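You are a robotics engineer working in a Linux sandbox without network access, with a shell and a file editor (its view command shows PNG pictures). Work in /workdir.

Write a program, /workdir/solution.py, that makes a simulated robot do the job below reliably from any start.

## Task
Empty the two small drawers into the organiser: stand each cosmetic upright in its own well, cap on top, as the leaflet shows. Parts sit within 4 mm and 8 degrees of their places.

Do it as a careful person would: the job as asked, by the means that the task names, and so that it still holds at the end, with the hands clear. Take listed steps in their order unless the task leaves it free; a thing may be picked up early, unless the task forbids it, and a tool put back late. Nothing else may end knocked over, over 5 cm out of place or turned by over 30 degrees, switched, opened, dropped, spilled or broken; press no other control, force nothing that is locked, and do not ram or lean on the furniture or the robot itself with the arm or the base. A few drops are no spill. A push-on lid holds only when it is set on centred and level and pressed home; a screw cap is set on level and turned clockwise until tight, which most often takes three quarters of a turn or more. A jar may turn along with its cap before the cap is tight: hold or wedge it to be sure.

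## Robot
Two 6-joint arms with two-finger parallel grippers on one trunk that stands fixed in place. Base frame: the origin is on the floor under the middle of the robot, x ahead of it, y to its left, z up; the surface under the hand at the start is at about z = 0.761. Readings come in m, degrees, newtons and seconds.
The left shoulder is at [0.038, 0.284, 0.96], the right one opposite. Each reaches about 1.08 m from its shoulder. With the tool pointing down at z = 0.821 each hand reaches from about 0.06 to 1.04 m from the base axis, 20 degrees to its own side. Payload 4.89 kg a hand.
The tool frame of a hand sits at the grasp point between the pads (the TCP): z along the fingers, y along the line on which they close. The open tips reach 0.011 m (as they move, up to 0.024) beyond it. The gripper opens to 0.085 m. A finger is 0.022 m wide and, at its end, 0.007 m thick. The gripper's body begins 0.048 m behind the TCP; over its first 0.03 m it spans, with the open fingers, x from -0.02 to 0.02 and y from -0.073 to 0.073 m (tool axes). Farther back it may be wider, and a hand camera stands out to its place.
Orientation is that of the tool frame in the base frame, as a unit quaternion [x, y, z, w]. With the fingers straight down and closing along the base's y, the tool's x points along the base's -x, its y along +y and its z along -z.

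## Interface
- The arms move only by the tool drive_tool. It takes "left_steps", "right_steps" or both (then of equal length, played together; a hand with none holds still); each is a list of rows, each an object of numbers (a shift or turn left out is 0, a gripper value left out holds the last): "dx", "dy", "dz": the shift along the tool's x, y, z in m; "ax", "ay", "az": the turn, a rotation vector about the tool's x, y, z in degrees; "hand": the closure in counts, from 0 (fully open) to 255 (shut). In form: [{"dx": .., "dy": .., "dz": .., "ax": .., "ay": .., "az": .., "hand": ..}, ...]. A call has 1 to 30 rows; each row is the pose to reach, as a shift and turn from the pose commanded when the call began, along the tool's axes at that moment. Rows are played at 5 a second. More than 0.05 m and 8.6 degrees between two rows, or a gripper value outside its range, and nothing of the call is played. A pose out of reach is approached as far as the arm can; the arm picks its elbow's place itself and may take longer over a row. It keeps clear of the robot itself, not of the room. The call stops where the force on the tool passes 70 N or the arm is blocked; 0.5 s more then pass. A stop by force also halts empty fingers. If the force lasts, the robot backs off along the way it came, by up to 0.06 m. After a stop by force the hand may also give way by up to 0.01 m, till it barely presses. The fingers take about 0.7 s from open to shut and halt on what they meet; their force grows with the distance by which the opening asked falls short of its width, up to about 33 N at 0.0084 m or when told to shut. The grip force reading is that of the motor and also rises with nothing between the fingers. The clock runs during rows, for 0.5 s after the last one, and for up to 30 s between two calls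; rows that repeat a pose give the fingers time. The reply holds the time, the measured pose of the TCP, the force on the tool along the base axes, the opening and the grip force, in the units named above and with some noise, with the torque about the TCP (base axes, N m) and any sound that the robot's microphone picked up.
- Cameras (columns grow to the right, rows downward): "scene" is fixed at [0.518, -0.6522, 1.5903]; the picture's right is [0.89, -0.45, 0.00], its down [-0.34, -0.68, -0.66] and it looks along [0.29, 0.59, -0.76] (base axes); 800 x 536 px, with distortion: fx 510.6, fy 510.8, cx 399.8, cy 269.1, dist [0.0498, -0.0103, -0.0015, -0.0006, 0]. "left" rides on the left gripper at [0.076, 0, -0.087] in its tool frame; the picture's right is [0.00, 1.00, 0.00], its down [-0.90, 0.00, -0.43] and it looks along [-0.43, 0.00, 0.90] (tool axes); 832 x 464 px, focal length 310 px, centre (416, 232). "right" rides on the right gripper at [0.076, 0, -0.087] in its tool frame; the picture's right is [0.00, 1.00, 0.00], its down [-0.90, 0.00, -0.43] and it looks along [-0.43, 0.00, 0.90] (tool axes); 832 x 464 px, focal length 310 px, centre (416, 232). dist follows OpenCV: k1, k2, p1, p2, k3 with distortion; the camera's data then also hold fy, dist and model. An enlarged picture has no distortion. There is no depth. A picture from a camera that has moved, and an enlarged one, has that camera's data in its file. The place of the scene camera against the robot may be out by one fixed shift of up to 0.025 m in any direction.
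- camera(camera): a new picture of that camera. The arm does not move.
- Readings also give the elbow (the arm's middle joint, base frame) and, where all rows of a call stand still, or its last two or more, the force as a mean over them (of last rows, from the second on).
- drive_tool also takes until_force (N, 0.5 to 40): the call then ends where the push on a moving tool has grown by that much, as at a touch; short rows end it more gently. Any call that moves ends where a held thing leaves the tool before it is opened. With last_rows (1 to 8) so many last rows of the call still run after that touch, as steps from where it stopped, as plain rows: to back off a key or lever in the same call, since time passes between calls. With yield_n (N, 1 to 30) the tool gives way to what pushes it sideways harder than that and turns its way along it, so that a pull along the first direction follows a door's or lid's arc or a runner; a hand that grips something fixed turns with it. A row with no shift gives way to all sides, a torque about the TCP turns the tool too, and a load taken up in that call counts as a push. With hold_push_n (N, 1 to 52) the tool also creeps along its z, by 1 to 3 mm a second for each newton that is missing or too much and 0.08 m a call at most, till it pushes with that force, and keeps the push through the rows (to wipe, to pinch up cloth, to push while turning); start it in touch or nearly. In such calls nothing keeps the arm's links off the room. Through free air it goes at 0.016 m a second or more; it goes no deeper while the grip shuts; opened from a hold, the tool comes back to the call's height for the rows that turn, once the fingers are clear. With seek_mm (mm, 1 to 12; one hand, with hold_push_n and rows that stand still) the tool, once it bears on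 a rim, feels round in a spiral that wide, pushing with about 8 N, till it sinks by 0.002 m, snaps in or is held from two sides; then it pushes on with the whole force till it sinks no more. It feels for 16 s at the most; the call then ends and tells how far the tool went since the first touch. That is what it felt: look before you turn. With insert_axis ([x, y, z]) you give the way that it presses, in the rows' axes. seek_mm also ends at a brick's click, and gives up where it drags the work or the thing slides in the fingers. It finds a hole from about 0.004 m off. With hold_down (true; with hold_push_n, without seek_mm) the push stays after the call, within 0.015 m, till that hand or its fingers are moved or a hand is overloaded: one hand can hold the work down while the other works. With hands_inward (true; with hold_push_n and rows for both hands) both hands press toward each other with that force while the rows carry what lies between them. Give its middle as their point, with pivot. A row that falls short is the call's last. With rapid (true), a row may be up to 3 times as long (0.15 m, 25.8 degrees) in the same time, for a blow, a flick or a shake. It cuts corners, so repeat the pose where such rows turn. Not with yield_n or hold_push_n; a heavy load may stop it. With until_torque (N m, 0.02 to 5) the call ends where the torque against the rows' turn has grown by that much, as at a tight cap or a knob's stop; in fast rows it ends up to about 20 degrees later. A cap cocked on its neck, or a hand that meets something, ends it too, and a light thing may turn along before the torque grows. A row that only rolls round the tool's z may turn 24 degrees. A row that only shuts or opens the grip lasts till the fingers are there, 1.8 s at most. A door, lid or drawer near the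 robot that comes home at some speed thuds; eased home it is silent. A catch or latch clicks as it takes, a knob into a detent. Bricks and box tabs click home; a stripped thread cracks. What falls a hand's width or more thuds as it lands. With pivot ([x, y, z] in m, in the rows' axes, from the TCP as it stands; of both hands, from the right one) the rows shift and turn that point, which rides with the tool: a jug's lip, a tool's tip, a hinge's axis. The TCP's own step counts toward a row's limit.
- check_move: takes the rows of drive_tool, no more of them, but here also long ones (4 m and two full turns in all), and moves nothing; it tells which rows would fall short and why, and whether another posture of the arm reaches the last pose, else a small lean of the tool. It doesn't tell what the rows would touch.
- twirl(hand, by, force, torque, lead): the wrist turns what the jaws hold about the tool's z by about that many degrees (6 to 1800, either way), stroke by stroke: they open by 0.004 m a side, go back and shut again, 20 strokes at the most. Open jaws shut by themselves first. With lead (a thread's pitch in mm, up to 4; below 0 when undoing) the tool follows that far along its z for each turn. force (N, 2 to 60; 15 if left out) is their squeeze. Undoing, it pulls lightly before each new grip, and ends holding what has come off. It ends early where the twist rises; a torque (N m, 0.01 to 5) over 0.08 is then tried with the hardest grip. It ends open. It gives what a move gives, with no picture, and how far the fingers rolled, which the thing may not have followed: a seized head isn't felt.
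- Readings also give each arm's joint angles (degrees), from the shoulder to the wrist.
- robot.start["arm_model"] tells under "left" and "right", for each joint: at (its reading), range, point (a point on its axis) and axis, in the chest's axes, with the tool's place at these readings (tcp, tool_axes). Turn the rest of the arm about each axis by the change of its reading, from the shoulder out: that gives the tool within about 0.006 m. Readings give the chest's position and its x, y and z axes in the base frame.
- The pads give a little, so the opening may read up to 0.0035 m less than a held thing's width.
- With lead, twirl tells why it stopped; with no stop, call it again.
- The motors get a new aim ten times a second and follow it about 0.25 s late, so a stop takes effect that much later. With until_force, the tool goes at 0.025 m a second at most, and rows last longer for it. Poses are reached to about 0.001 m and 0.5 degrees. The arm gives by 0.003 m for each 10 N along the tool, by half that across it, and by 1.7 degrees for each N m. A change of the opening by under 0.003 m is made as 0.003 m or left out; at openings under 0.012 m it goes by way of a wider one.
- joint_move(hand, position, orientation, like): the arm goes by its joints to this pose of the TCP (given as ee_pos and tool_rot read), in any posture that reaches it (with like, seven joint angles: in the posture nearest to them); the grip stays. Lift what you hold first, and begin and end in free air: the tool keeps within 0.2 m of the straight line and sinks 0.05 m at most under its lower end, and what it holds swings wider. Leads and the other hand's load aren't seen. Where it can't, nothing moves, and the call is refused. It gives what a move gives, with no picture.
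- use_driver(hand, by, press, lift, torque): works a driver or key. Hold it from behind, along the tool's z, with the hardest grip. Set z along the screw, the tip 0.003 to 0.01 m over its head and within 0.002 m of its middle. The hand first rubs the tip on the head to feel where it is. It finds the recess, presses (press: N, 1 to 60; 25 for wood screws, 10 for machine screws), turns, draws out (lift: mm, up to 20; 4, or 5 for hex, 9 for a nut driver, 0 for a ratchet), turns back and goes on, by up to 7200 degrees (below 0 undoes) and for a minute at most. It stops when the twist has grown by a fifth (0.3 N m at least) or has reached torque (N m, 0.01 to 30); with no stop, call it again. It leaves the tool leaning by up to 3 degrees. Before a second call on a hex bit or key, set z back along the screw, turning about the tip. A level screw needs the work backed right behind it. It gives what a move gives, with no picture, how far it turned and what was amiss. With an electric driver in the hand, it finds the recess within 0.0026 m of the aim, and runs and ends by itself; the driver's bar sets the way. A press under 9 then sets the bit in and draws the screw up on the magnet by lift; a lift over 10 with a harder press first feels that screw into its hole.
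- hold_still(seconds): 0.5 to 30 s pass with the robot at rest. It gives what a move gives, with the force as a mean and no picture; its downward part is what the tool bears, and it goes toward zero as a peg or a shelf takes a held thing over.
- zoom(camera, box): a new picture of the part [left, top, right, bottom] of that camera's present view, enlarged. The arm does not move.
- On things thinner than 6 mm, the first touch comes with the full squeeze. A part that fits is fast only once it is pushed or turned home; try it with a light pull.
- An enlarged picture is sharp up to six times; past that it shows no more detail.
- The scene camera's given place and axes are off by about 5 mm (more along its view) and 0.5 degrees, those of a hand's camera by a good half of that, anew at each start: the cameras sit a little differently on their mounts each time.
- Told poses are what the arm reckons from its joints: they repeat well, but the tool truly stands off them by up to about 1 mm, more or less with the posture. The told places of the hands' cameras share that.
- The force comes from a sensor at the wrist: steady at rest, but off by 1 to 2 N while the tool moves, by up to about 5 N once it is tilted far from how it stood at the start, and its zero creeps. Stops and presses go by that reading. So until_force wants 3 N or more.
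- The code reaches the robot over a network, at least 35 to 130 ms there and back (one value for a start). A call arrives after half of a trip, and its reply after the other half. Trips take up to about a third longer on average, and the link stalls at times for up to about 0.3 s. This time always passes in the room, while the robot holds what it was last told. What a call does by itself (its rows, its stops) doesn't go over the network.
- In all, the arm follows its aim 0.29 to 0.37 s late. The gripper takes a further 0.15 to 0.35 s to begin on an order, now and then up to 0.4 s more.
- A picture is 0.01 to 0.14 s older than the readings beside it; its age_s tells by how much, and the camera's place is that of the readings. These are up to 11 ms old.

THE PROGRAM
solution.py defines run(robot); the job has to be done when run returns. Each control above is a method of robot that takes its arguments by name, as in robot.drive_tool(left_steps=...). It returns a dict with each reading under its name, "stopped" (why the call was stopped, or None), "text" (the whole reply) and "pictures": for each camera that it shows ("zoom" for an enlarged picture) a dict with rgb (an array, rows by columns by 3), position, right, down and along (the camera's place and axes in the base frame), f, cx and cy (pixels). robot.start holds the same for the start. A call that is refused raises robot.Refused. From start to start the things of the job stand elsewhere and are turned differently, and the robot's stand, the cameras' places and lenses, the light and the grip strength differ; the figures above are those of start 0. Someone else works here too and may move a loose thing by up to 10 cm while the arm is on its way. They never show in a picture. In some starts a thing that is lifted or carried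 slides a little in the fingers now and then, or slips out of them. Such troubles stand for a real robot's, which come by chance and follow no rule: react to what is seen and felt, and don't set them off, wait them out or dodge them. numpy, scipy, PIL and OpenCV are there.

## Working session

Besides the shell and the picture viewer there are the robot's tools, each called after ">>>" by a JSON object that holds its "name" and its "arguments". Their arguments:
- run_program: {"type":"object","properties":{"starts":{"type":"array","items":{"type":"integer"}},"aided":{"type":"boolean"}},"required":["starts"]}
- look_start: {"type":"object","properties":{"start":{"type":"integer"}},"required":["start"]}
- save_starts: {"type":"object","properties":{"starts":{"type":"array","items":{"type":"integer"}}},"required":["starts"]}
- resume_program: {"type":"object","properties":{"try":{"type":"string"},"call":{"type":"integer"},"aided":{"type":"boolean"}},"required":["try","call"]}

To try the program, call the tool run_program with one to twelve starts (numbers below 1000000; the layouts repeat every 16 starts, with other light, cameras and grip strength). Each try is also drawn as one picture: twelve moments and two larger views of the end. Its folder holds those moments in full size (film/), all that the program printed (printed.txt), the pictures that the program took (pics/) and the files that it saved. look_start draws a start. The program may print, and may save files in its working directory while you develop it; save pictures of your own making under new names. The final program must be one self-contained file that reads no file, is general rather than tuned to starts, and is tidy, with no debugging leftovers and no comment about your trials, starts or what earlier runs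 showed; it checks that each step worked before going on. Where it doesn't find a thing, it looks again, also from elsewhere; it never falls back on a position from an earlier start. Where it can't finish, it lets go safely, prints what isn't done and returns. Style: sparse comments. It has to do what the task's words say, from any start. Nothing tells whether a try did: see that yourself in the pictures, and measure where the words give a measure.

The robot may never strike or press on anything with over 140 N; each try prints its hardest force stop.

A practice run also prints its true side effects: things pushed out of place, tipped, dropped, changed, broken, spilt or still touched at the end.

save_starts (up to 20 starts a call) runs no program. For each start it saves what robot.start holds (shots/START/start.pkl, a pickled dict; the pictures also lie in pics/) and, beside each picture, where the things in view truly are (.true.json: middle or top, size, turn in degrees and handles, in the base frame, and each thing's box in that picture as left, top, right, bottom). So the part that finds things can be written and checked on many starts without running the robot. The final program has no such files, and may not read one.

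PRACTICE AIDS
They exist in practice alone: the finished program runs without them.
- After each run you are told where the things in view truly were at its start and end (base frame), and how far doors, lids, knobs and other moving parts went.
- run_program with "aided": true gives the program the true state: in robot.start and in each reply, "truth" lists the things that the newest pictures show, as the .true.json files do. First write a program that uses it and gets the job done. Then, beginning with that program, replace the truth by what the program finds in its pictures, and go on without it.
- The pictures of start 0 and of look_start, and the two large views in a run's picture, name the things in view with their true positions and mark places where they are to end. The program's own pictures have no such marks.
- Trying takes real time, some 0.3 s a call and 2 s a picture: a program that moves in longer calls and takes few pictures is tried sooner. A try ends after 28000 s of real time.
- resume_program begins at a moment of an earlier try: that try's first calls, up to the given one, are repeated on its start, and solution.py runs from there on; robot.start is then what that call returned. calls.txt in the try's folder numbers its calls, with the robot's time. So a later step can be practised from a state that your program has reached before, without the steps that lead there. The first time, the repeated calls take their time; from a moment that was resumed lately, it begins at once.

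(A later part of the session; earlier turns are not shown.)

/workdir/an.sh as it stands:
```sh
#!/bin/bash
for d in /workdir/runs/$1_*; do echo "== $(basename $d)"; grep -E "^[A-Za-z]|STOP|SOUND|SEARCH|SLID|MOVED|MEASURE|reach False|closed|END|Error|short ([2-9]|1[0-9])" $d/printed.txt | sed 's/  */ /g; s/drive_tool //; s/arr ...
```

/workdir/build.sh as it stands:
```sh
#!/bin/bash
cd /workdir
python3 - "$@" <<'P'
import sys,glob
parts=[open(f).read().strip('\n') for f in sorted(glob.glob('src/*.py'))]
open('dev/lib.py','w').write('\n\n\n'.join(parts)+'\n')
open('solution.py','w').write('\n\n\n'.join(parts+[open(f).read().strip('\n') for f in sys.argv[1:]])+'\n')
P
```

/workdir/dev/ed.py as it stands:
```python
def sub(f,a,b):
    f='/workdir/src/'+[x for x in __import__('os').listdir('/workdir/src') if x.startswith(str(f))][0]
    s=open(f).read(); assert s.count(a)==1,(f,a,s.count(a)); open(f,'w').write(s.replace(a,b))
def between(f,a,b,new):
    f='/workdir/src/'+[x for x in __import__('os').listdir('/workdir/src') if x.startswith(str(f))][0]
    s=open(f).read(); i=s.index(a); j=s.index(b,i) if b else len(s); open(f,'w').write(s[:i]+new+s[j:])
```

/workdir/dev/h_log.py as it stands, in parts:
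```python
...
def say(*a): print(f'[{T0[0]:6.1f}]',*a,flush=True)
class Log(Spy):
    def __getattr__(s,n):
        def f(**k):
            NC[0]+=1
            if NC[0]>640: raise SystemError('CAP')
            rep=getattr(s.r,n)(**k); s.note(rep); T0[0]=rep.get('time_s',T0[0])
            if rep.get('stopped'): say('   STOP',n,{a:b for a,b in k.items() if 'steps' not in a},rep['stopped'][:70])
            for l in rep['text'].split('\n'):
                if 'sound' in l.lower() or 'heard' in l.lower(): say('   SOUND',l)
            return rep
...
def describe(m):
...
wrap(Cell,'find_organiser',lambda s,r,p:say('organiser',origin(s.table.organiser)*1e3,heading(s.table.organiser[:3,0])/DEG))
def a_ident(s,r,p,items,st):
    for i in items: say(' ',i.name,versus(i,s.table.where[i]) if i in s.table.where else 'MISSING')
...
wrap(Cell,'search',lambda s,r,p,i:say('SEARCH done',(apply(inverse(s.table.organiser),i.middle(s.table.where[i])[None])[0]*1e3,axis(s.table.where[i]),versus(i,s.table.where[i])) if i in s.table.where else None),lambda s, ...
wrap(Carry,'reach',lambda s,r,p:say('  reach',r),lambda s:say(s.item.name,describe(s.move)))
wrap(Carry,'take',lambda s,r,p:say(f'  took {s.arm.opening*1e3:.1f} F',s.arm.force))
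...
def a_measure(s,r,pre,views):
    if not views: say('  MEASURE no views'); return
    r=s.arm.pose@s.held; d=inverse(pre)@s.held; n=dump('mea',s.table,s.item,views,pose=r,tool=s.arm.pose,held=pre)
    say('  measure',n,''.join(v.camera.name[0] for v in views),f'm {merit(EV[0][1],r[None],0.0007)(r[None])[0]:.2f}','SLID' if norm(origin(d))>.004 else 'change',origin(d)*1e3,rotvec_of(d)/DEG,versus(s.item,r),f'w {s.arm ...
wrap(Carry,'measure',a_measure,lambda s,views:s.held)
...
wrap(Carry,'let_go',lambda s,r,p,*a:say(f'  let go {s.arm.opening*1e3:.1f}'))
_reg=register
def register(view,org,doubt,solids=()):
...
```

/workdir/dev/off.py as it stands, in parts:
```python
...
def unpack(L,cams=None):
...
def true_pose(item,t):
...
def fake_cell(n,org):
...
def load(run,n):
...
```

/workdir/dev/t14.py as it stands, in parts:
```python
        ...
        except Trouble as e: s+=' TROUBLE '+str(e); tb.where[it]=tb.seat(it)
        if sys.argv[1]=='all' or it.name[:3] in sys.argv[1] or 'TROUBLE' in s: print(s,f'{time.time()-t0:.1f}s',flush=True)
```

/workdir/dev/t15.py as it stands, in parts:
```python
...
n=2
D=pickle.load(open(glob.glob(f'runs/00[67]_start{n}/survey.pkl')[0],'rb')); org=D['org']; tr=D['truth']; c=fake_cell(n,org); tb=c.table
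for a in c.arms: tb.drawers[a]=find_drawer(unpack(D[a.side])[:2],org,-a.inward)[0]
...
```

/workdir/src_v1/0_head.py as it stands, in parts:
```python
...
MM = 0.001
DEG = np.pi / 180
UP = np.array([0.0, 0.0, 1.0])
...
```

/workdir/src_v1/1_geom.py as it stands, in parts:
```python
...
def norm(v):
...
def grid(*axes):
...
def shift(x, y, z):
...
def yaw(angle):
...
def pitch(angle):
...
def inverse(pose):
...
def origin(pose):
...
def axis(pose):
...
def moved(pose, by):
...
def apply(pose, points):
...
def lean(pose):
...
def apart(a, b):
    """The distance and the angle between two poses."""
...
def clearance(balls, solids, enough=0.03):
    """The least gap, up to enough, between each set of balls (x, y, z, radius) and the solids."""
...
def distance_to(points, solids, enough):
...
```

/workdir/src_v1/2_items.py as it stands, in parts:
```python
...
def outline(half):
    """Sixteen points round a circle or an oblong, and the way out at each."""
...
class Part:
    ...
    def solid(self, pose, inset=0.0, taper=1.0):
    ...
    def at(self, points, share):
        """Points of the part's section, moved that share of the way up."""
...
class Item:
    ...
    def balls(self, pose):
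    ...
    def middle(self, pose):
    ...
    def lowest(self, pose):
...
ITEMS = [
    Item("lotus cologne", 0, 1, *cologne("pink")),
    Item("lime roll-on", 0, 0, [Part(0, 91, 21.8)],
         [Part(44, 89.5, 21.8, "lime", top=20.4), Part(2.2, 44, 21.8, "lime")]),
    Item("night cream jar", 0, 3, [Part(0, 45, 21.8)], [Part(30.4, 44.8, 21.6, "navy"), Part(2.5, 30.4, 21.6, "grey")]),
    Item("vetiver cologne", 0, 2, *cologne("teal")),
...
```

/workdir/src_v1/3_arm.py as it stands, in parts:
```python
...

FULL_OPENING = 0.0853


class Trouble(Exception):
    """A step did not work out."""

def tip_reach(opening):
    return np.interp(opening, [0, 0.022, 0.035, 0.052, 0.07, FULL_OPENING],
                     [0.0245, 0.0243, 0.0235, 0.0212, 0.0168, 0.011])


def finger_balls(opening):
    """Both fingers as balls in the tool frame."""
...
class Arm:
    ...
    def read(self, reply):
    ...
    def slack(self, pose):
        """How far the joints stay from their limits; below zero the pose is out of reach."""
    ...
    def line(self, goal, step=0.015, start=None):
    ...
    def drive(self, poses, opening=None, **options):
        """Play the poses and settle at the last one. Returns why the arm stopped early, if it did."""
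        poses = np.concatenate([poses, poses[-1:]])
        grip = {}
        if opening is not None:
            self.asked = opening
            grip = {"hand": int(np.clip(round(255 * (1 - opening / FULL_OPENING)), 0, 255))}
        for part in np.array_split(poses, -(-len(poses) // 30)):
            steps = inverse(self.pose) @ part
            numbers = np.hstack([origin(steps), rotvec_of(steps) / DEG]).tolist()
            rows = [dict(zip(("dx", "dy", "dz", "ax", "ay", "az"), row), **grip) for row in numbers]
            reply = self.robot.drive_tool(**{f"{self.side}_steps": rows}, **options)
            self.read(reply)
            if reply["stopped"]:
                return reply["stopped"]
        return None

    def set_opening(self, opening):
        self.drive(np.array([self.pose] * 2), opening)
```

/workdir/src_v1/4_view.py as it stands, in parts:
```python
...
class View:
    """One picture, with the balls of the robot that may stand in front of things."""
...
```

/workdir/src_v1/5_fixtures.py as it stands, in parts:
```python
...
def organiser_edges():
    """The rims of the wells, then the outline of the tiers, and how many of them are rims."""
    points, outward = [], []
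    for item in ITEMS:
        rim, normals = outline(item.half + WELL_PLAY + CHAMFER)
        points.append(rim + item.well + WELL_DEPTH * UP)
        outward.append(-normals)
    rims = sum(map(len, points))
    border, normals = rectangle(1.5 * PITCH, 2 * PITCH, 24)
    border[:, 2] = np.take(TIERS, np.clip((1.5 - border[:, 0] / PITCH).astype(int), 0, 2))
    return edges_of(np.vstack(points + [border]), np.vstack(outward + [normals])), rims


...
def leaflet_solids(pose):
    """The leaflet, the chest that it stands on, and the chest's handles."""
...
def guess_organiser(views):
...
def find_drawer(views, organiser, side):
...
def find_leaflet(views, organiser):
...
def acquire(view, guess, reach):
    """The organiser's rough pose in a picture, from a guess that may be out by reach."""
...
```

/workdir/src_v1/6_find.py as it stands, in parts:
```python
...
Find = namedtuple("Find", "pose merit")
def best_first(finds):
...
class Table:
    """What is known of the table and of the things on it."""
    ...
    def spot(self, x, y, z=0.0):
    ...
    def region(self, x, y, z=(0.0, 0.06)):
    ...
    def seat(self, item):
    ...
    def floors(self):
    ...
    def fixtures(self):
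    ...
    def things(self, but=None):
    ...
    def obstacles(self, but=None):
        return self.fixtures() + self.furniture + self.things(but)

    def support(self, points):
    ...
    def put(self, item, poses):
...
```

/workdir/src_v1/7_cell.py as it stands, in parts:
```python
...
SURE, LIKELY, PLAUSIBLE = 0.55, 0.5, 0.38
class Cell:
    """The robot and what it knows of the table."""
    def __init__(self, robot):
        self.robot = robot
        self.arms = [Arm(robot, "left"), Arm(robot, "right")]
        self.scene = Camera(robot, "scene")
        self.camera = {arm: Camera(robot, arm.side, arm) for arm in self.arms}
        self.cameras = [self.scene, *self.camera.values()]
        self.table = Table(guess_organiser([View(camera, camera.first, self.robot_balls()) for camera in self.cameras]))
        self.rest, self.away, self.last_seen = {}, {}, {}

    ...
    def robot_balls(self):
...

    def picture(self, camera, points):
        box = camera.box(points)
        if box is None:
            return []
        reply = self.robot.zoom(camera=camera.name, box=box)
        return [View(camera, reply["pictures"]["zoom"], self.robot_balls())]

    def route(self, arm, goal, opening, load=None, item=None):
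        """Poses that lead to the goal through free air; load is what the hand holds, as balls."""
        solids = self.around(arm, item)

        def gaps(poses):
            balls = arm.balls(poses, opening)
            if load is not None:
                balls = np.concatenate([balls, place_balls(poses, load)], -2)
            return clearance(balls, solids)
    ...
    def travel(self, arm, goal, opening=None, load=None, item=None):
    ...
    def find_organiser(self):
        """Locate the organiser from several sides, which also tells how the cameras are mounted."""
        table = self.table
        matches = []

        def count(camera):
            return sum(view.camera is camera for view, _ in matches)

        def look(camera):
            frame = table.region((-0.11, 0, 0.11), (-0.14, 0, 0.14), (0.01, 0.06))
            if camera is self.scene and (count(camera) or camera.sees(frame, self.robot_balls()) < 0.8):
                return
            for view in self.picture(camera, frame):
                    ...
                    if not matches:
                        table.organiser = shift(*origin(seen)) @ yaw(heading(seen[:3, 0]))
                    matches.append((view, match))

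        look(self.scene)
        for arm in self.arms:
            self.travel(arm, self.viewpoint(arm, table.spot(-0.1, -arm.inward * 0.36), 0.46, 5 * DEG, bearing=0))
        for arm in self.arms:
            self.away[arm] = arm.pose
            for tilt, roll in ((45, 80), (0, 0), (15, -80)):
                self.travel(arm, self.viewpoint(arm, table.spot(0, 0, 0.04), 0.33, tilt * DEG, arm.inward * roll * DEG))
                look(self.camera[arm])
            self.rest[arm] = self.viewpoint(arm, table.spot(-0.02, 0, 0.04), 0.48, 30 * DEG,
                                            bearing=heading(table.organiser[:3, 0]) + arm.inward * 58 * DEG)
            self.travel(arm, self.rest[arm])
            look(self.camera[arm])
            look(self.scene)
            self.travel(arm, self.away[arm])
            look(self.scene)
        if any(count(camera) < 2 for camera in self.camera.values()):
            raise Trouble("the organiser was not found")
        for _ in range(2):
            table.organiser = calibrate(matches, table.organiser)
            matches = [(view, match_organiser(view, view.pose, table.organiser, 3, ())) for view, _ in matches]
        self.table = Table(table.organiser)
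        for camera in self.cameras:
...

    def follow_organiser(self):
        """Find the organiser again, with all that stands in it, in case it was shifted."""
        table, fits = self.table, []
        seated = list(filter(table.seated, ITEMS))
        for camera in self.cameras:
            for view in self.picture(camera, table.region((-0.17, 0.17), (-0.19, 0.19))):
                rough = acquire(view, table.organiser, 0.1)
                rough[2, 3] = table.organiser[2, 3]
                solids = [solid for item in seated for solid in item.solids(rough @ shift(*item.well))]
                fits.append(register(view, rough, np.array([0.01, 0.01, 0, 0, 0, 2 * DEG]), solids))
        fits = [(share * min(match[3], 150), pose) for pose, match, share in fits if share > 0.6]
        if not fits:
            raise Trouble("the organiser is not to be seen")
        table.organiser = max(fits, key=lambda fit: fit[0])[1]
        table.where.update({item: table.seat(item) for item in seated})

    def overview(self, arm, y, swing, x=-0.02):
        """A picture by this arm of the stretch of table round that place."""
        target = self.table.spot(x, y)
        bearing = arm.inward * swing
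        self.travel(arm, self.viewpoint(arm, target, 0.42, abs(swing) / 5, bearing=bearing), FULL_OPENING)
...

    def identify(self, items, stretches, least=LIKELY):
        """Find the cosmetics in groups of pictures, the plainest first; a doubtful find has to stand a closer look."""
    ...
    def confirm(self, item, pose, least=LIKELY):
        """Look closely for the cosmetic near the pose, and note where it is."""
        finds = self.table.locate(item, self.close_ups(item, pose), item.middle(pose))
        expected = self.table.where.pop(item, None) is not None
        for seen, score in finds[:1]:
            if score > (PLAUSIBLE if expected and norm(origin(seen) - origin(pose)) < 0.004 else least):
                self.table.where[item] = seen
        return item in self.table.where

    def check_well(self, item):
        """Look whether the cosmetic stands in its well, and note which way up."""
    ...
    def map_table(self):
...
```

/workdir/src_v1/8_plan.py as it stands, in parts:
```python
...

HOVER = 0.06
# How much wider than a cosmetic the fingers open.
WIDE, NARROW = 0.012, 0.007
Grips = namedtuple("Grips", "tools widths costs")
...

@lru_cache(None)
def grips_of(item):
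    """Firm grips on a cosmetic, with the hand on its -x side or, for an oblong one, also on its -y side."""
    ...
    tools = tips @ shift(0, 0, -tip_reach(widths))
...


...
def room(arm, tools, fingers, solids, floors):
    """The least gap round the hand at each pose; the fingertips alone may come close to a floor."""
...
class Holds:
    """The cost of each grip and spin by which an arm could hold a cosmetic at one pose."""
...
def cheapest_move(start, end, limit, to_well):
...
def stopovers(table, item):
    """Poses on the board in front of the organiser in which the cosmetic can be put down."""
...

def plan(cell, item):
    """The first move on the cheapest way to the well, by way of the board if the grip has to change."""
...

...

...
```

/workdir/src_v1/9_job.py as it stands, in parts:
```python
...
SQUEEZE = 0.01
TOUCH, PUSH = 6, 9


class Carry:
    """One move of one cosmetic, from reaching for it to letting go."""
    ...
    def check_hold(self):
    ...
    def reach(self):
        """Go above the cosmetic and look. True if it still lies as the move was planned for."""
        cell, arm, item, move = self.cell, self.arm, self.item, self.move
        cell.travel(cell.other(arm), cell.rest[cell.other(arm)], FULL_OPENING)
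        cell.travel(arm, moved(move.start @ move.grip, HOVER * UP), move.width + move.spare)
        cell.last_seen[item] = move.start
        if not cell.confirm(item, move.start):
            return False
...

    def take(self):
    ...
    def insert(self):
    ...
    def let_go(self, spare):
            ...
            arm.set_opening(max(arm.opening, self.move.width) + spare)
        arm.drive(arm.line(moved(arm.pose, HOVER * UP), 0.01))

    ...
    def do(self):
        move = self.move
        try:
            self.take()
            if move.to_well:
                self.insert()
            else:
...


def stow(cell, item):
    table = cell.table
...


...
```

```bash
cd /workdir && python3 - <<'E'
import sys; sys.path.insert(0,'dev')
from ed import *
# --- refused calls become Trouble
sub(3,'''def tip_reach(opening):''','''def call(robot, control, **arguments):
    try:
        return getattr(robot, control)(**arguments)
    except robot.Refused as refusal:
        raise Trouble(f"{control} was refused: {refusal}") from refusal


def tip_reach(opening):''')
sub(3,'''self.robot.drive_tool(**{f"{self.side}_steps": rows}, **options)''','''call(self.robot, "drive_tool", **{f"{self.side}_steps": rows}, **options)''')
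sub(3,'''FULL_OPENING = 0.0853
''','''FULL_OPENING = 0.0853
HOVER = 0.06
TOUCH, PUSH = 6, 9
''')
sub(3,'''        self.drive(np.array([self.pose] * 2), opening)''','''        self.drive(np.array([self.pose] * 2), opening)

    def rise(self):
        self.drive(self.line(moved(self.pose, HOVER * UP), 0.01))''')
sub(8,'''HOVER = 0.06
''','')
sub(9,'''TOUCH, PUSH = 6, 9
''','')
sub(9,'''        arm.drive(arm.line(moved(arm.pose, HOVER * UP), 0.01))''','''        arm.rise()''')
# --- cell
sub(7,'''        self.table = Table(guess_organiser([View(camera, camera.first, self.robot_balls()) for camera in self.cameras]))
        self.rest, self.away, self.last_seen = {}, {}, {}''','''        self.table, self.mapped = None, False
        self.rest, self.last_seen = {}, {}''')
between(7,'''    def picture(self''','''    def route(''','''    def picture(self, camera, points=None):
        """A list with the camera's view of the points, or of all that it sees; empty if they are out of view."""
        box = [0, 0, *map(int, camera.size)] if points is None else camera.box(points)
        if box is None:
            return []
        reply = call(self.robot, "zoom", camera=camera.name, box=box)
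        return [View(camera, reply["pictures"]["zoom"], self.robot_balls())]

    def pictures(self, points=None):
        return [view for camera in self.cameras for view in self.picture(camera, points)]

''')
sub(7,'''        table = self.table
        matches = []
''','''        table = self.table = Table(guess_organiser(self.pictures()))
        matches = []
''')
sub(7,'self.away[arm] = arm.pose','aside = arm.pose')
sub(7,'self.travel(arm, self.away[arm])','self.travel(arm, aside)')
between(7,'''    def follow_organiser''','''    def overview''','''    def follow_organiser(self):
        """Find the organiser again, with all that stands in it, in case it was shifted. True if it was seen."""
        table, fits = self.table, []
        seated = list(filter(table.seated, ITEMS))
        for view in self.pictures(table.region((-0.17, 0.17), (-0.19, 0.19))):
            rough = acquire(view, table.organiser, 0.1)
            rough[2, 3] = table.organiser[2, 3]
            solids = [solid for item in seated for solid in item.solids(rough @ shift(*item.well))]
            pose, match, share = register(view, rough, np.array([0.01, 0.01, 0, 0, 0, 2 * DEG]), solids)
            if share > 0.6:
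                fits.append(Find(pose, share * min(match[3], 150)))
        if fits:
            table.organiser = best_first(fits)[0].pose
            table.where.update({item: table.seat(item) for item in seated})
        return bool(fits)

''')
between(7,'''        for item in ITEMS:
            if item not in table.where:
                self.search(item)''',None,'''        self.mapped = True
        for item in ITEMS:
            if item not in table.where:
                self.search(item)

    def park(self, arm):
        try:
            self.travel(arm, self.rest[arm], FULL_OPENING)
        except Trouble:
            if arm.pose[2, 3] < self.rest[arm][2, 3]:
                arm.rise()
            self.travel(arm, self.rest[arm])

    def stand_back(self):
        for arm in sorted(self.arms, key=lambda arm: -apart(arm.pose, self.rest[arm])[0]):
            self.park(arm)
        self.follow_organiser()

    def search(self, item):
        """Look for a cosmetic all over the table, nearest to where it last was first."""
        table = self.table
        x, last, _ = origin(inverse(table.organiser) @ self.last_seen.get(item, table.organiser))
        self.stand_back()
        table.where.pop(item, None)
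        if self.check_well(item):
            return
        frame = table.region((x - 0.12, x + 0.12), (last - 0.12, last + 0.12))
        self.identify([item], [(self.pictures(frame), table.spot(x, last))])
        looks = [(y, arm, swing * DEG, x) for swing, x in ((0, -0.02), (50, -0.02), (20, 0.1), (-30, -0.1))
                 for y in sorted((-0.27, 0, 0.27), key=lambda y: abs(y - last))
                 for arm in self.arms if arm.inward * y <= 0]
        for (y, arm, swing, x), least in zip(looks, np.linspace(LIKELY, 0.42, len(looks))):
            if item in table.where:
                return
            self.park(self.other(arm))
            views = self.overview(arm, y, swing, x)
            views += self.picture(self.scene, table.region((x - 0.21, x + 0.17), (y - 0.15, y + 0.15)))
            self.identify([item], [(views, table.spot(x, y))], least)

    def recover(self, item):
        """Find a cosmetic again, and those near it that it may have disturbed."""
        table = self.table
        self.search(item)
        places = [item.middle(poses[item]) for poses in (table.where, self.last_seen) if item in poses]
        near = [other for other, pose in table.where.items() if other is not item and not table.seated(other)
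                and any(norm(other.middle(pose) - place) < 0.11 for place in places)]
        for other in [other for other in near if not self.confirm(other, table.where[other])]:
            self.search(other)
''')
sub(7,'''        expected = self.table.where.pop(item, None) is not None
''','''        expected = self.table.where.pop(item, None) is not None
        if expected:
            self.last_seen[item] = pose
''')
sub(6,'''        return self.fixtures() + self.furniture + self.things(but)
''','''        """All that the hands keep clear of; a cosmetic that is not in sight may be in its well."""
        unseen = [item for item in ITEMS if item not in self.where]
        return (self.fixtures() + self.furniture + self.things(but)
                + [solid for item in unseen for solid in item.solids(self.seat(item))])
''')
# --- grips
sub(8,'''def grips_of(item):''','''def side_grips(item):''')
sub(8,'''@lru_cache(None)
def closing_balls''','''def end_grips(item):
    """Grips from foot to cap, for a cosmetic that lies against something."""
    flip, aside, bite = grid((0, np.pi), np.arange(-6, 7, 3) * MM, np.array([2.5, 4.5, 7, 13]) * MM)
    tools = (shift(bite, aside, item.length / 2) @ pitch(np.pi / 2) @ yaw(np.pi / 2 + flip)
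             @ shift(0, 0, -tip_reach(item.length)))
    costs = 1.5 + 100 * np.abs(aside) + 150 * np.maximum(0.01 - bite, 0)
    return Grips(tools, np.full(len(tools), item.length), np.where(item.length + NARROW < FULL_OPENING, costs, np.inf))


@lru_cache(None)
def closing_balls''')
between(8,'def plan(cell',None,'''def plan(cell, item, failed):
    """The first move on the cheapest way to the well, by way of the board if the grip has to change.

    Grips close to those that failed count as dearer. None if there is no room for any grip.
    """
    poses = [cell.table.where[item], cell.table.seat(item), *stopovers(cell.table, item)]
    between = range(2, len(poses))
    ways = [(0, 1)] + [(0, a, 1) for a in between]
    long_ways = [(0, a, b, 1) for a in between for b in between if a != b]

    @lru_cache(None)
    def holds(arm, place, spare, kind):
        grips = kind(item)
        dearer = sum(0.7 * np.exp(-(norm(origin(grips.tools) - origin(grip)) / 0.012) ** 2) for grip in failed)
        return Holds(cell, arm, item, poses[place], NARROW if place == 1 else spare,
                     grips._replace(costs=grips.costs + dearer))

    for options, spare, first in ((ways, WIDE, side_grips), (ways, NARROW, side_grips), (ways, NARROW, end_grips),
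                                  (long_ways, NARROW, side_grips), (long_ways, NARROW, end_grips)):
        best, limit = None, np.inf
        for way in options:
            moves, cost = [], len(way)
            for a, b, kind in zip(way, way[1:], (first, side_grips, side_grips)):
                choice = [cheapest_move(holds(arm, a, spare, kind), holds(arm, b, spare, kind), limit - cost, b == 1)
                          for arm in cell.arms]
                if not any(choice):
                    break
                moves.append(min(filter(None, choice), key=lambda move: move.cost))
                cost += moves[-1].cost
            else:
                best, limit = moves[0], cost
        if best:
            return best
    return None


def plan_drag(cell, item):
    """An arm, a pose with its shut fingertips on top of the cosmetic, and a stroke toward open space."""
    table, pose = cell.table, cell.table.where[item]
    solids = table.obstacles(item)
    ways, steps = yaw(np.arange(0, 360, 10) * DEG), np.linspace(0, 0.1, 21)[:, None]
    gaps = clearance(item.balls(moved(pose, steps[..., None] * ways[:, :3, 0])), solids)
    free = np.minimum.accumulate(gaps) > np.minimum(gaps[0], 0) - 0.002
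    merits = np.where(free, gaps - 0.1 * steps, -1)[1:].max(0)
    body = origin(item.shape[0].solid(pose).pose)
    heights = np.arange(0, 0.05, MM)
    top = body + heights[distance_to(body + heights[:, None] * UP, item.solids(pose), MM) < 0].max() * UP
    way, flip, lead, along = grid(np.argsort(-merits)[:5], (0, np.pi), np.arange(-7, 8) * MM, (0, -0.01, 0.01))
    ahead = ways[way, :3, 0]
    tools = moved(ways[way] @ yaw(flip) @ pitch(np.pi),
                  top + lead[:, None] * ahead + along[:, None] * axis(pose) * np.sin(lean(pose)) + tip_reach(0) * UP)
    # A round one rolls, and falls behind the fingertips by half their way.
    rolling = item.round * np.abs(np.cross(axis(pose), ahead)[:, 2])
    strokes = np.minimum(2 * (0.0095 - lead) / (rolling + 0.01), 0.03)[:, None] * ahead
    worth = norm(strokes) + 2 * merits[way] - 0.2 * np.abs(along) - 0.2 * np.abs(lead)
    options = []
    for arm in cell.arms:
        around = solids + cell.other(arm).solids(cell.rest[cell.other(arm)])
        clear = [(room(arm, poses, finger_balls(0), around, table.floors()) > 0.001) & (arm.slack(poses) > 5 * DEG)
                 for poses in (moved(tools, HOVER * UP), tools, moved(tools, strokes))]
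        options += [(worth[i] - 0.01 * norm(top - arm.base), arm, tools[i], strokes[i])
                    for i in np.flatnonzero(np.all(clear, 0))]
    if not options or top[2] - item.lowest(pose) > 0.05:
        raise Trouble("there is no room to take hold of it")
    return max(options, key=lambda option: option[0])[1:]
''')
# --- job
sub(9,'''        cell.travel(cell.other(arm), cell.rest[cell.other(arm)], FULL_OPENING)
        cell.travel(arm, moved(move.start @ move.grip, HOVER * UP), move.width + move.spare)
        cell.last_seen[item] = move.start
''','''        cell.park(cell.other(arm))
        cell.travel(arm, moved(move.start @ move.grip, HOVER * UP), move.width + move.spare)
''')
sub(9,'''            if not views:
                self.cell.follow_organiser()
''','''            if not views and not self.cell.follow_organiser():
                raise Trouble("the organiser is not to be seen")
''')
between(9,'def stow(',None,'''def drag(cell, item):
    """Press lightly on a cosmetic that cannot be gripped, and draw it a little toward open space."""
    arm, start, stroke = plan_drag(cell, item)
    pose = cell.table.where[item]
    cell.park(cell.other(arm))
    cell.travel(arm, moved(start, HOVER * UP), 0)
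    arm.drive(arm.line(moved(start, -0.005 * UP), 0.003), until_force=TOUCH)
    touched = abs(arm.pose[2, 3] - start[2, 3] - 0.002) < 0.0065
    if touched:
        arm.drive(arm.line(moved(arm.pose, stroke), 0.002), hold_push_n=TOUCH / 2)
    arm.rise()
    cell.park(arm)
    if not touched:
        raise Trouble("the fingertips did not come down on it")
    cell.confirm(item, moved(pose, stroke / 2))


def stow(cell, item, lost):
    """Bring a cosmetic to its well, and look for it anew after each setback."""
    table = cell.table
    setbacks, failed = 0, []
    for _ in range(20):
        move = None
        try:
            if lost or item not in table.where:
                cell.recover(item)
                lost = False
            if item not in table.where or table.seated(item):
                return
            move = plan(cell, item, failed)
            if move is None:
                drag(cell, item)
            else:
                Carry(cell, item, move).do()
        except Trouble as trouble:
            print(f"{item.name}: {trouble}")
            setbacks, lost = setbacks + 1, True
            failed += [move.grip] if move else []
            if setbacks == 5:
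                return


def run(robot):
    cell, missing, doubted = Cell(robot), ITEMS, False
    for _ in range(3):
        try:
            if not cell.mapped:
                cell.find_organiser()
                cell.map_table()
            for item in missing:
                stow(cell, item, doubted)
            missing, doubted = [item for item in ITEMS if not cell.table.seated(item)], True
            cell.stand_back()
            missing = [item for item in ITEMS if not (cell.check_well(item) and cell.table.seated(item))]
            if not missing:
                return
        except Trouble as trouble:
            print(f"Setback: {trouble}")
    for item in missing:
        print(f"Not done: the {item.name} is not in its well.")
''')
sub(9,'''        move = self.move
        try:
            self.take()''','''        move = self.move
        if not self.reach():
            return
        try:
            self.take()''')
E
./build.sh dev/h_base.py dev/h_log.py
cat > dev/t19.py <<'E'
# random awkward resting poses: which way out does the planner find?
from off import *
import collections
n=int(sys.argv[1]); N=int(sys.argv[2]); rng=np.random.default_rng(n)
D=pickle.load(open(glob.glob(f'runs/00[67]_start{n}/survey.pkl')[0],'rb')); org=D['org']; tr=D['truth']; c=fake_cell(n,org); tb=c.table
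for a in c.arms: tb.drawers[a]=find_drawer(unpack(D[a.side])[:2],org,-a.inward)[0]
tb.furniture=leaflet_solids(find_leaflet(unpack(D['leaf']),org)[0])
home={it:tb.put(it,true_pose(it,tr[it.name])) for it in ITEMS}
def surf(it):
    return np.vstack([p.at(outline(p.half)[0],s) for p in it.shape for s in np.linspace(0,1,7)])
for k in range(N):
    i=rng.integers(12); it=ITEMS[i]; tb.where={o:(tb.seat(o) if j<i else home[o]) for j,o in enumerate(ITEMS)}
    S=surf(it); obs=tb.obstacles(it); gap=lambda P: distance_to(apply(P,S),obs,.01).min(-1)
    while True:
        R=yaw(rng.uniform(0,7))@pitch(np.pi/2+it.droop); sh=rng.uniform(0,1)**3; mid=it.middle(home[it])*(1-sh)+sh*tb.spot(-.1,0)+np.r_[rng.normal(0,.04,2),0]
        P=tb.put(it,moved(R,mid-axis(R)*it.length/2))
        if gap(P)>0: break
    side=np.cross(axis(P),UP)*rng.choice([-1,1]); stuck=0
    for s in range(rng.integers(10,200) if it.round and not it.droop else rng.integers(1,40)):   # roll on, turning along what it meets
        m=it.middle(P); a=np.array([0,1.5,-1.5,3,-3])*DEG; Q=moved(yaw(a)@moved(P,-m),m+side*MM); g=gap(Q)>0
        if not g.any(): stuck=1; break
        P=tb.put(it,Q[g.argmax()]); side=yaw(a[g.argmax()])[:3,:3]@side
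    tb.where[it]=P; s=f"{it.name[:6]} {apply(inverse(org),it.middle(P)[None])[0][:2]*1e3//1} {'stuck' if stuck else ''}"; t0=time.time(); kind=''
    try:
        for d in range(8):
            m=plan(c,it,[])
            if m: kind+='E' if m.width==it.length else 'S'; s+=' '+describe(m); break
            arm,st,stroke=plan_drag(c,it); kind+='d'; P=tb.where[it]; al=axis(P)*(stroke@axis(P)); tb.where[it]=tb.put(it,moved(P,al+(stroke-al)*(.5 if it.round else 1))); s+=f' {norm(stroke)*1e3:.0f}'
    except Trouble as e: kind+='X'
    print(kind,s,f'{time.time()-t0:.1f}s',flush=True)
E
nproc; for n in 17 19 20 23; do (OMP_NUM_THREADS=1 timeout 550 python3 dev/t19.py $n 50 > /tmp/t19_$n.txt 2>&1 &) ; done; sleep 240; cat /tmp/t19_*.txt | awk '{print $1}' | sort | uniq -c; grep -h -v "^[SE] " /tmp/t19_*.txt | cut -c1-150 | head -50
```

```text
2
     30 E
    106 S
      3 X
      2 dE
      4 dS
      2 ddS
      2 dddE
dE musk o [-161.  325.] stuck 30 l c2.16 b90 h33 e7 w66 sl65,52 r-84,-3 S 20.0s
dS lotus  [-98. -41.] stuck 30 r c0.86 b55 h38 e0 w32 sl35,42 r85,7 W 3.4s
dE night  [ 39. 360.] stuck 30 l c1.62 b90 h22 e13 w45 sl52,39 r8,87 S 6.3s
X musk o [-82. -58.] stuck 8.4s
ddS lime r [  38. -212.] stuck 30 30 r c0.26 b85 h50 e10 w44 sl49,64 r81,-45 S 10.3s
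dddE bluebe [-158.  381.] stuck 6 11 30 l c2.09 b90 h38 e7 w76 sl66,43 r-84,-59 S 43.2s
dS banana [-148. -216.] stuck 30 r c3.04 b55 h62 e-1 w19 sl21,51 r3,3 W 13.5s
dddE melon  [ 50. 191.] stuck 6 11 30 l c2.14 b90 h38 e7 w76 sl26,50 r10,87 S 33.4s
ddS lime r [ -40. -175.] stuck 30 30 r c0.11 b95 h50 e10 w44 sl54,62 r-1,-43 S 9.4s
dS lime r [  37. -252.] stuck 30 r c3.00 b55 h82 e5 w44 sl33,43 r-80,13 W 7.3s
dS bluebe [-91.  99.] stuck 29 r c1.54 b65 h66 e2 w19 sl46,49 r124,1 W 14.4s
X melon  [-82. 102.] stuck 10.8s
X mint n [ 48. 311.] stuck 3.5s
```

```bash
cd /workdir && sleep 100; cat /tmp/t19_*.txt | awk '{print $1}' | sort | uniq -c; grep -v "^d*[SE] " /tmp/t19_*.txt | cut -c1-150; grep -h "^E" /tmp/t19_*.txt | cut -c1-100 | head -14
```

```text
     40 E
    138 S
      5 X
      2 dE
      7 dS
      2 ddE
      3 ddS
      3 dddE
/tmp/t19_17.txt:X musk o [-82. -58.] stuck 8.4s
/tmp/t19_23.txt:X melon  [-82. 102.] stuck 10.8s
/tmp/t19_23.txt:X mint n [ 48. 311.] stuck 3.5s
/tmp/t19_23.txt:X lotus  [ -55. -129.] stuck 2.0s
/tmp/t19_23.txt:X mint n [ 48. 286.] stuck 1.8s
E bluebe [-132.  381.] stuck l c3.32 b90 h38 e7 w76 sl66,51 r-84,-3 S 12.9s
E night  [  0. 369.] stuck l c1.64 b90 h22 e13 w45 sl48,53 r95,-3 S 3.3s
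E brick  [ -52. -161.] stuck r c3.25 b90 h33 e7 w66 sl46,59 r-93,-15 S 9.6s
E brick  [-91. -75.] stuck r c3.35 b90 h33 e7 w66 sl52,59 r4,-15 S 13.5s
E bluebe [-117.  381.] stuck l c3.14 b90 h38 e7 w76 sl64,51 r-85,-3 S 11.2s
E musk o [-90. 163.] stuck l c3.07 b90 h33 e7 w66 sl51,51 r112,-3 S 10.0s
E musk o [-188.  256.] stuck l c3.23 b90 h33 e7 w66 sl66,51 r16,-3 S 14.9s
E bluebe [-189.  275.] stuck l c3.12 b90 h38 e7 w76 sl67,51 r14,-3 S 15.7s
E brick  [-148. -135.] stuck r c3.76 b90 h33 e3 w66 sl55,59 r95,-15 S 10.7s
E bluebe [-189.  318.] stuck l c3.29 b90 h38 e7 w76 sl66,51 r11,-3 S 14.6s
E musk o [-133.  219.] stuck l c2.95 b90 h33 e7 w66 sl58,51 r112,-3 S 10.4s
E brick  [-190. -277.] stuck r c3.38 b90 h33 e7 w66 sl66,58 r-13,-14 S 11.9s
E melon  [-93.  87.] stuck r c3.44 b90 h38 e7 w76 sl36,58 r27,-44 S 14.5s
E bluebe [-39. 382.] stuck l c3.34 b90 h38 e7 w76 sl56,52 r-86,-30 S 9.8s
```

```bash
cd /workdir && cat > dev/t20.py <<'E'
from off import *
n=23
D=pickle.load(open(glob.glob(f'runs/00[67]_start{n}/survey.pkl')[0],'rb')); org=D['org']; tr=D['truth']; c=fake_cell(n,org); tb=c.table
for a in c.arms: tb.drawers[a]=find_drawer(unpack(D[a.side])[:2],org,-a.inward)[0]
tb.furniture=leaflet_solids(find_leaflet(unpack(D['leaf']),org)[0])
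print(origin(org),[origin(inverse(org)@d) for d in tb.drawers.values()])
a=c.arms[0]
for x in (0,.03,.048,.07):
  for z in (.045,.105):
    T=moved(yaw(np.array([0,np.pi/2,np.pi]))@pitch(np.pi),tb.spot(x,.3,z))
    print(x,z,a.slack(T)/DEG,room(a,T,finger_balls(0),tb.furniture,tb.floors()))
E
python3 dev/t20.py; python3 - <<'E'
import json,glob
for n in range(16):
    t=json.load(open(glob.glob(f'/workdir/shots/{n}/pics/*left*.true.json')[0]))
    print(n,[(x['name'][:5],x['centre'][:2]) for x in (t if isinstance(t,list) else t.get('things',t)) if 'organ' in x['name'] or 'small d' in x['name']])
E
```

```text
[ 0.9  -0.08  0.77] [array([-0.07,  0.27,  0.01]), array([-0.07, -0.27,  0.01])]
0 0.045 [27.38 27.38 -5.75] [0.01 0.01 0.01]
0 0.105 [22.54 22.54 -5.75] [0.01 0.01 0.01]
0.03 0.045 [ 7.63  7.63 -5.75] [0.01 0.01 0.01]
0.03 0.105 [-7. -7. -7.] [0.01 0.01 0.01]
0.048 0.045 [-7. -7. -7.] [0.01 0.01 0.01]
0.048 0.105 [-7. -7. -7.] [0.01 0.01 0.01]
0.07 0.045 [-7. -7. -7.] [0.01 0.01 0.01]
0.07 0.105 [-7. -7. -7.] [0.01 0.01 0.01]
0 [('cosme', [0.877, -0.115]), ('small', [0.793, 0.156]), ('small', [0.797, -0.388])]
1 [('cosme', [0.916, -0.074]), ('small', [0.81, 0.189])]
2 [('cosme', [0.901, -0.146]), ('small', [0.821, 0.127]), ('small', [0.817, -0.417])]
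3 [('cosme', [0.87, -0.127]), ('small', [0.782, 0.143]), ('small', [0.794, -0.401])]
4 [('cosme', [0.88, -0.067]), ('small', [0.791, 0.203]), ('small', [0.804, -0.341])]
5 [('cosme', [0.856, -0.143]), ('small', [0.799, 0.135]), ('small', [0.749, -0.406])]
6 [('cosme', [0.887, 0.003]), ('small', [0.781, 0.266])]
7 [('cosme', [0.9, -0.078]), ('small', [0.798, -0.343]), ('small', [0.839, 0.199])]
8 [('cosme', [0.891, -0.216]), ('small', [0.797, -0.484])]
9 [('cosme', [0.888, -0.052]), ('small', [0.832, -0.331]), ('small', [0.78, 0.211])]
10 [('cosme', [0.892, -0.206]), ('small', [0.792, -0.472]), ('small', [0.828, 0.071])]
11 [('cosme', [0.892, -0.066]), ('small', [0.829, 0.211]), ('small', [0.791, -0.332])]
12 [('cosme', [0.905, -0.058]), ('small', [0.843, -0.335]), ('small', [0.804, 0.207])]
13 [('cosme', [0.902, -0.081]), ('small', [0.829, 0.193]), ('small', [0.812, -0.351])]
14 [('cosme', [0.895, -0.114]), ('small', [0.8, -0.382]), ('small', [0.827, 0.162])]
15 [('cosme', [0.866, -0.178]), ('small', [0.774, -0.447]), ('small', [0.794, 0.097])]
```

```bash
cd /workdir && python3 - <<'E'
import sys; sys.path.insert(0,'dev')
from ed import *
sub(8,'np.array([2.5, 4.5, 7, 13]) * MM','np.array([1, 3, 5, 7, 13]) * MM')
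between(8,'''    way, flip, lead, along = grid''','''    # A round one rolls''','''    way, flip, tilt, lead, along = grid(np.argsort(-merits)[:5], (0, np.pi), np.array([0, 8, 16]) * DEG,
                                        np.arange(-7, 8) * MM, (0, -0.01, 0.01))
    ahead = ways[way, :3, 0]
    tips = top + lead[:, None] * ahead + along[:, None] * axis(pose) * np.sin(lean(pose))
    tools = moved(pitch(-tilt) @ ways[way] @ yaw(flip) @ pitch(np.pi), tips) @ shift(0, 0, -tip_reach(0))
''')
sub(8,'''- 0.2 * np.abs(along) - 0.2 * np.abs(lead)''','''- 0.2 * np.abs(along) - 0.2 * np.abs(lead) - 0.05 * tilt''')
s=open('dev/h_log.py').read()
s=s.replace('NC[0]>640','NC[0]>1500').replace('def a_ident(s,r,p,items,st):','def a_ident(s,r,p,items,*a):')
s=s.replace('_reg=register','''_drag=drag
def drag(cell,item):
    a,st,k=plan_drag(cell,item); p=item.middle(cell.table.where[item]); say('DRAG',item.name,k*1e3,'tilt',180-lean(st)/DEG); _drag(cell,item)
    say('DRAG moved',(item.middle(cell.table.where[item])-p)*1e3 if item in cell.table.where else None)
_reg=register''')
s=s.replace("say(s.item.name,describe(s.move))","say(s.item.name,describe(s.move),'ENDS'*(s.move.width==s.item.length))")
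open('dev/h_log.py','w').write(s)
open('dev/h_drop.py','w').write('''
# practice only: let things fall, to exercise the recovery
DROPPED=set(); _take=Carry.take
def take(s):
    _take(s); rng=np.random.default_rng(int(s.arm.pose[0,3]*1e6))
    if s.item in DROPPED: return
    DROPPED.add(s.item)
    if rng.random()<.3: return
    if rng.random()<.5:
        R=s.cell.route(s.arm,moved(s.move.end,.045*UP)@s.move.grip,s.arm.opening,s.item.balls(s.held),s.item)
        s.arm.drive(R[:1+int(len(R)*.7*rng.random())])
    say('FORCED DROP',s.item.name,apply(inverse(s.table.organiser),s.item.middle(s.arm.pose@s.held)[None])[0]*1e3)
    s.arm.set_opening(s.move.width+.004); s.arm.set_opening(s.move.width-SQUEEZE); s.check_hold()
Carry.take=take
''')
E
sed -i 's/STOP|SOUND|/STOP|DRAG|FORCED|/' an.sh
./build.sh dev/h_base.py dev/h_log.py dev/h_drop.py; (OMP_NUM_THREADS=1 timeout 500 python3 dev/t19.py 23 50 > /tmp/t19_23.txt 2>&1); grep -v "^S " /tmp/t19_23.txt | cut -c1-110
```

```text
X melon  [-82. 102.] stuck 5.0s
E musk o [ -5. 170.]  l c3.57 b90 h33 e5 w66 sl33,48 r-73,-94 S 3.8s
E brick  [-126. -162.] stuck r c3.22 b90 h33 e7 w66 sl63,58 r98,-42 S 5.3s
E musk o [-189.  284.] stuck l c2.98 b90 h33 e7 w66 sl65,48 r1,-93 S 5.3s
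E melon  [-91.  21.] stuck r c3.30 b90 h38 e7 w76 sl48,59 r22,-12 S 6.9s
E mint n [-94. -72.] stuck r c3.34 b90 h39 e5 w78 sl56,59 r13,-15 S 5.1s
E banana [-91. -67.] stuck r c3.37 b90 h38 e7 w76 sl54,58 r17,-43 S 7.0s
E brick  [-190. -270.] stuck r c3.27 b90 h33 e7 w66 sl60,58 r0,-42 S 6.1s
E melon  [-130.  134.] stuck l c3.25 b90 h38 e7 w76 sl52,54 r-77,-4 S 6.2s
E melon  [-157.  134.] stuck l c3.97 b90 h38 e3 w76 sl52,54 r-71,-4 S 6.7s
E bluebe [-190.  285.] stuck l c3.32 b90 h38 e7 w76 sl65,48 r1,-93 S 6.5s
E mint n [ 48. 311.] stuck l c3.87 b90 h39 e1 w78 sl39,56 r-1,-4 S 2.6s
ddE musk o [-188.  237.] stuck 7 15 l c3.30 b90 h33 e3 w66 sl64,48 r5,-94 S 17.1s
dX lotus  [ -55. -129.] stuck 30 2.5s
ddE brick  [-189. -190.] stuck 8 15 r c3.34 b90 h33 e7 w66 sl64,58 r7,48 S 17.5s
E mint n [ 48. 286.] stuck l c4.66 b90 h39 e1 w78 sl33,55 r7,-3 S 3.2s
```

>>> {"name": "run_program", "arguments": {"starts": [1,7,12,14], "aided": true}}

```text
start 1: the program ran to its end; ended at 72 s after 41 calls; force stops 0; side effects: none; picture: runs/014_start1/film.png
truly, at the start (base frame, m): cosmetics organiser middle [0.916, -0.074, 0.789], turned -85.0 degrees; banana lip balm middle [0.806, -0.356, 0.775], turned -81.0 degrees; blueberry lip balm middle [0.751, 0.257, 0.775], turned -88.0 degrees; melon lip balm middle [0.761, 0.111, 0.775], turned -80.0 degrees; brick lipstick middle [0.802, -0.285, 0.775], turned -91.0 degrees; lilac nail varnish middle [0.95, -0.42, 0.805], turned -115.0 degrees; mint nail varnish middle [0.848, 0.206, 0.805], turned -69.0 degrees; apricot nail varnish middle [0.816, -0.432, 0.805], turned -65.0 degrees; musk oil roller middle [0.759, 0.182, 0.776], turned -84.0 degrees; lime roll-on middle [0.945, -0.345, 0.811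], turned -115.0 degrees; lotus cologne middle [0.923, -0.272, 0.775], turned -83.0 degrees; vetiver cologne middle [0.888, 0.121, 0.775], turned -87.0 degrees; night cream jar middle [0.885, 0.271, 0.788], turned -40.0 degrees; small drawer middle [0.81, 0.189, 0.784], turned -85.0 degrees; checked cloth middle [0.936, 0.469, 0.758], its own corners [[0.844, 0.348, 0.758], [1.049, 0.369, 0.758], [1.024, 0.581, 0.76], [0.817, 0.557, 0.757]], 98% lying open
truly, at the end (base frame, m): cosmetics organiser middle [0.916, -0.074, 0.789], turned -85.0 degrees; banana lip balm middle [0.806, -0.356, 0.775], turned -81.0 degrees; blueberry lip balm middle [0.751, 0.257, 0.775], turned -88.0 degrees; melon lip balm middle [0.761, 0.111, 0.775], turned -80.0 degrees; brick lipstick middle [0.802, -0.285, 0.775], turned -91.0 degrees; lilac nail varnish middle [0.95, -0.42, 0.805], turned -115.0 degrees; mint nail varnish middle [0.848, 0.206, 0.805], turned -69.0 degrees; apricot nail varnish middle [0.816, -0.432, 0.805], turned -65.0 degrees; musk oil roller middle [0.759, 0.182, 0.776], turned -84.0 degrees; lime roll-on middle [0.945, -0.345, 0.811], turned -115.0 degrees; lotus cologne middle [0.923, -0.272, 0.775], turned -83.0 degrees; vetiver cologne middle [0.888, 0.121, 0.775], turned -87.0 degrees; night cream jar middle [0.885, 0.271, 0.788], turned -40.0 degrees; small drawer middle [0.81, 0.189, 0.784], turned -85.0 degrees; small drawer middle [0.86, -0.353, 0.784], turned -85.0 degrees; face wash tube cap middle [0.957, -0.527, 0.787], turned 93.0 degrees

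start 7: the program ran to its end; ended at 75 s after 44 calls; force stops 0; side effects: none; picture: runs/014_start7/film.png
truly, at the start (base frame, m): cosmetics organiser middle [0.9, -0.078, 0.803], turned -94.0 degrees; banana lip balm middle [0.744, -0.337, 0.789], turned -90.0 degrees; blueberry lip balm middle [0.792, 0.276, 0.789], turned -97.0 degrees; melon lip balm middle [0.777, 0.13, 0.789], turned -89.0 degrees; brick lipstick middle [0.753, -0.266, 0.789], turned -100.0 degrees; lilac nail varnish middle [0.876, -0.424, 0.819], turned -124.0 degrees; mint nail varnish middle [0.952, 0.23, 0.819], turned -69.0 degrees; apricot nail varnish middle [0.742, -0.414, 0.819], turned -74.0 degrees; musk oil roller middle [0.788, 0.201, 0.79], turned -93.0 degrees; lime roll-on middle [0.884, -0.35, 0.825], turned -124.0 degrees; lotus cologne middle [0.874, -0.274, 0.789], turned -92.0 degrees; vetiver cologne middle [0.905, 0.119, 0.789], turned -96.0 degrees; night cream jar middle [0.892, 0.275, 0.802], turned -125.0 degrees; small drawer middle [0.798, -0.343, 0.798], turned -94.0 degrees; small drawer middle [0.839, 0.199, 0.798], turned -94.0 degrees; grey work board middle [0.823, -0.072, 0.772], turned -94.0 degrees
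truly, at the end (base frame, m): cosmetics organiser middle [0.9, -0.078, 0.803], turned -94.0 degrees; banana lip balm middle [0.744, -0.337, 0.789], turned -90.0 degrees; blueberry lip balm middle [0.792, 0.276, 0.789], turned -97.0 degrees; melon lip balm middle [0.777, 0.13, 0.789], turned -89.0 degrees; brick lipstick middle [0.753, -0.266, 0.789], turned -100.0 degrees; lilac nail varnish middle [0.876, -0.424, 0.819], turned -124.0 degrees; mint nail varnish middle [0.952, 0.23, 0.819], turned -69.0 degrees; apricot nail varnish middle [0.742, -0.414, 0.819], turned -74.0 degrees; musk oil roller middle [0.788, 0.201, 0.79], turned -93.0 degrees; lime roll-on middle [0.884, -0.35, 0.825], turned -124.0 degrees; lotus cologne middle [0.874, -0.274, 0.789], turned -92.0 degrees; vetiver cologne middle [0.905, 0.119, 0.789], turned -96.0 degrees; night cream jar middle [0.892, 0.275, 0.802], turned -125.0 degrees; small drawer middle [0.839, 0.199, 0.798], turned -94.0 degrees; small drawer middle [0.798, -0.343, 0.798], turned -94.0 degrees; face wash tube cap middle [0.865, -0.531, 0.801], turned 84.0 degrees

start 12: the program ran to its end; ended at 76 s after 44 calls; force stops 0; side effects: none; picture: runs/014_start12/film.png
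truly, at the start (base frame, m): cosmetics organiser middle [0.905, -0.058, 0.787], turned -86.0 degrees; banana lip balm middle [0.789, -0.337, 0.773], turned -82.0 degrees; blueberry lip balm middle [0.747, 0.277, 0.773], turned -89.0 degrees; melon lip balm middle [0.753, 0.13, 0.773], turned -81.0 degrees; brick lipstick middle [0.786, -0.266, 0.773], turned -92.0 degrees; lilac nail varnish middle [0.932, -0.404, 0.803], turned -116.0 degrees; mint nail varnish middle [0.874, 0.191, 0.803], turned -156.0 degrees; apricot nail varnish middle [0.797, -0.414, 0.803], turned -66.0 degrees; musk oil roller middle [0.753, 0.201, 0.774], turned -85.0 degrees; lime roll-on middle [0.928, -0.329, 0.809], turned -116.0 degrees; lotus cologne middle [0.907, -0.256, 0.773], turned -84.0 degrees; vetiver cologne middle [0.881, 0.138, 0.773], turned -88.0 degrees; night cream jar middle [0.912, 0.296, 0.786], turned -64.0 degrees; small drawer middle [0.843, -0.335, 0.782], turned -86.0 degrees; small drawer middle [0.804, 0.207, 0.782], turned -86.0 degrees; grey work board middle [0.827, -0.064, 0.756], turned -86.0 degrees
truly, at the end (base frame, m): cosmetics organiser middle [0.905, -0.058, 0.787], turned -86.0 degrees; banana lip balm middle [0.789, -0.337, 0.773], turned -82.0 degrees; blueberry lip balm middle [0.747, 0.277, 0.773], turned -89.0 degrees; melon lip balm middle [0.753, 0.13, 0.773], turned -81.0 degrees; brick lipstick middle [0.786, -0.266, 0.773], turned -92.0 degrees; lilac nail varnish middle [0.932, -0.404, 0.803], turned -116.0 degrees; mint nail varnish middle [0.874, 0.191, 0.803], turned -156.0 degrees; apricot nail varnish middle [0.797, -0.414, 0.803], turned -66.0 degrees; musk oil roller middle [0.753, 0.201, 0.774], turned -85.0 degrees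; lime roll-on middle [0.928, -0.329, 0.809], turned -116.0 degrees; lotus cologne middle [0.907, -0.256, 0.773], turned -84.0 degrees; vetiver cologne middle [0.881, 0.138, 0.773], turned -88.0 degrees; night cream jar middle [0.912, 0.296, 0.786], turned -64.0 degrees; small drawer middle [0.804, 0.207, 0.782], turned -86.0 degrees; small drawer middle [0.843, -0.335, 0.782], turned -86.0 degrees; face wash tube cap middle [0.953, -0.521, 0.785], turned 92.0 degrees

start 14: the program ran to its end; ended at 71 s after 44 calls; force stops 0; side effects: none; picture: runs/014_start14/film.png
truly, at the start (base frame, m): cosmetics organiser middle [0.895, -0.114, 0.798], turned -93.0 degrees; banana lip balm middle [0.746, -0.377, 0.784], turned -89.0 degrees; blueberry lip balm middle [0.779, 0.237, 0.784], turned -96.0 degrees; melon lip balm middle [0.768, 0.091, 0.784], turned -88.0 degrees; brick lipstick middle [0.752, -0.306, 0.784], turned -99.0 degrees; lilac nail varnish middle [0.88, -0.461, 0.814], turned -123.0 degrees; mint nail varnish middle [0.88, 0.144, 0.814], turned -154.0 degrees; apricot nail varnish middle [0.745, -0.454, 0.814], turned -73.0 degrees; musk oil roller middle [0.776, 0.162, 0.786], turned -92.0 degrees; lime roll-on middle [0.885, -0.386, 0.82], turned -123.0 degrees; lotus cologne middle [0.873, -0.31, 0.784], turned -91.0 degrees; vetiver cologne middle [0.896, 0.083, 0.784], turned -95.0 degrees; night cream jar middle [1.014, 0.189, 0.79], turned 0.0 degrees; small drawer middle [0.8, -0.382, 0.793], turned -93.0 degrees; grey work board middle [0.818, -0.11, 0.767], turned -93.0 degrees; small drawer middle [0.827, 0.162, 0.793], turned -93.0 degrees
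truly, at the end (base frame, m): cosmetics organiser middle [0.895, -0.114, 0.798], turned -93.0 degrees; banana lip balm middle [0.746, -0.377, 0.784], turned -89.0 degrees; blueberry lip balm middle [0.779, 0.237, 0.784], turned -96.0 degrees; melon lip balm middle [0.768, 0.091, 0.784], turned -88.0 degrees; brick lipstick middle [0.752, -0.306, 0.784], turned -99.0 degrees; lilac nail varnish middle [0.88, -0.461, 0.814], turned -123.0 degrees; mint nail varnish middle [0.88, 0.144, 0.814], turned -154.0 degrees; apricot nail varnish middle [0.745, -0.454, 0.814], turned -73.0 degrees; musk oil roller middle [0.776, 0.162, 0.786], turned -92.0 degrees; lime roll-on middle [0.885, -0.386, 0.82], turned -123.0 degrees; lotus cologne middle [0.873, -0.31, 0.784], turned -91.0 degrees; vetiver cologne middle [0.896, 0.083, 0.784], turned -95.0 degrees; night cream jar middle [1.014, 0.189, 0.79], turned 0.0 degrees; small drawer middle [0.827, 0.162, 0.793], turned -93.0 degrees; small drawer middle [0.8, -0.382, 0.793], turned -93.0 degrees; face wash tube cap middle [0.894, -0.571, 0.796], turned 87.0 degrees
```

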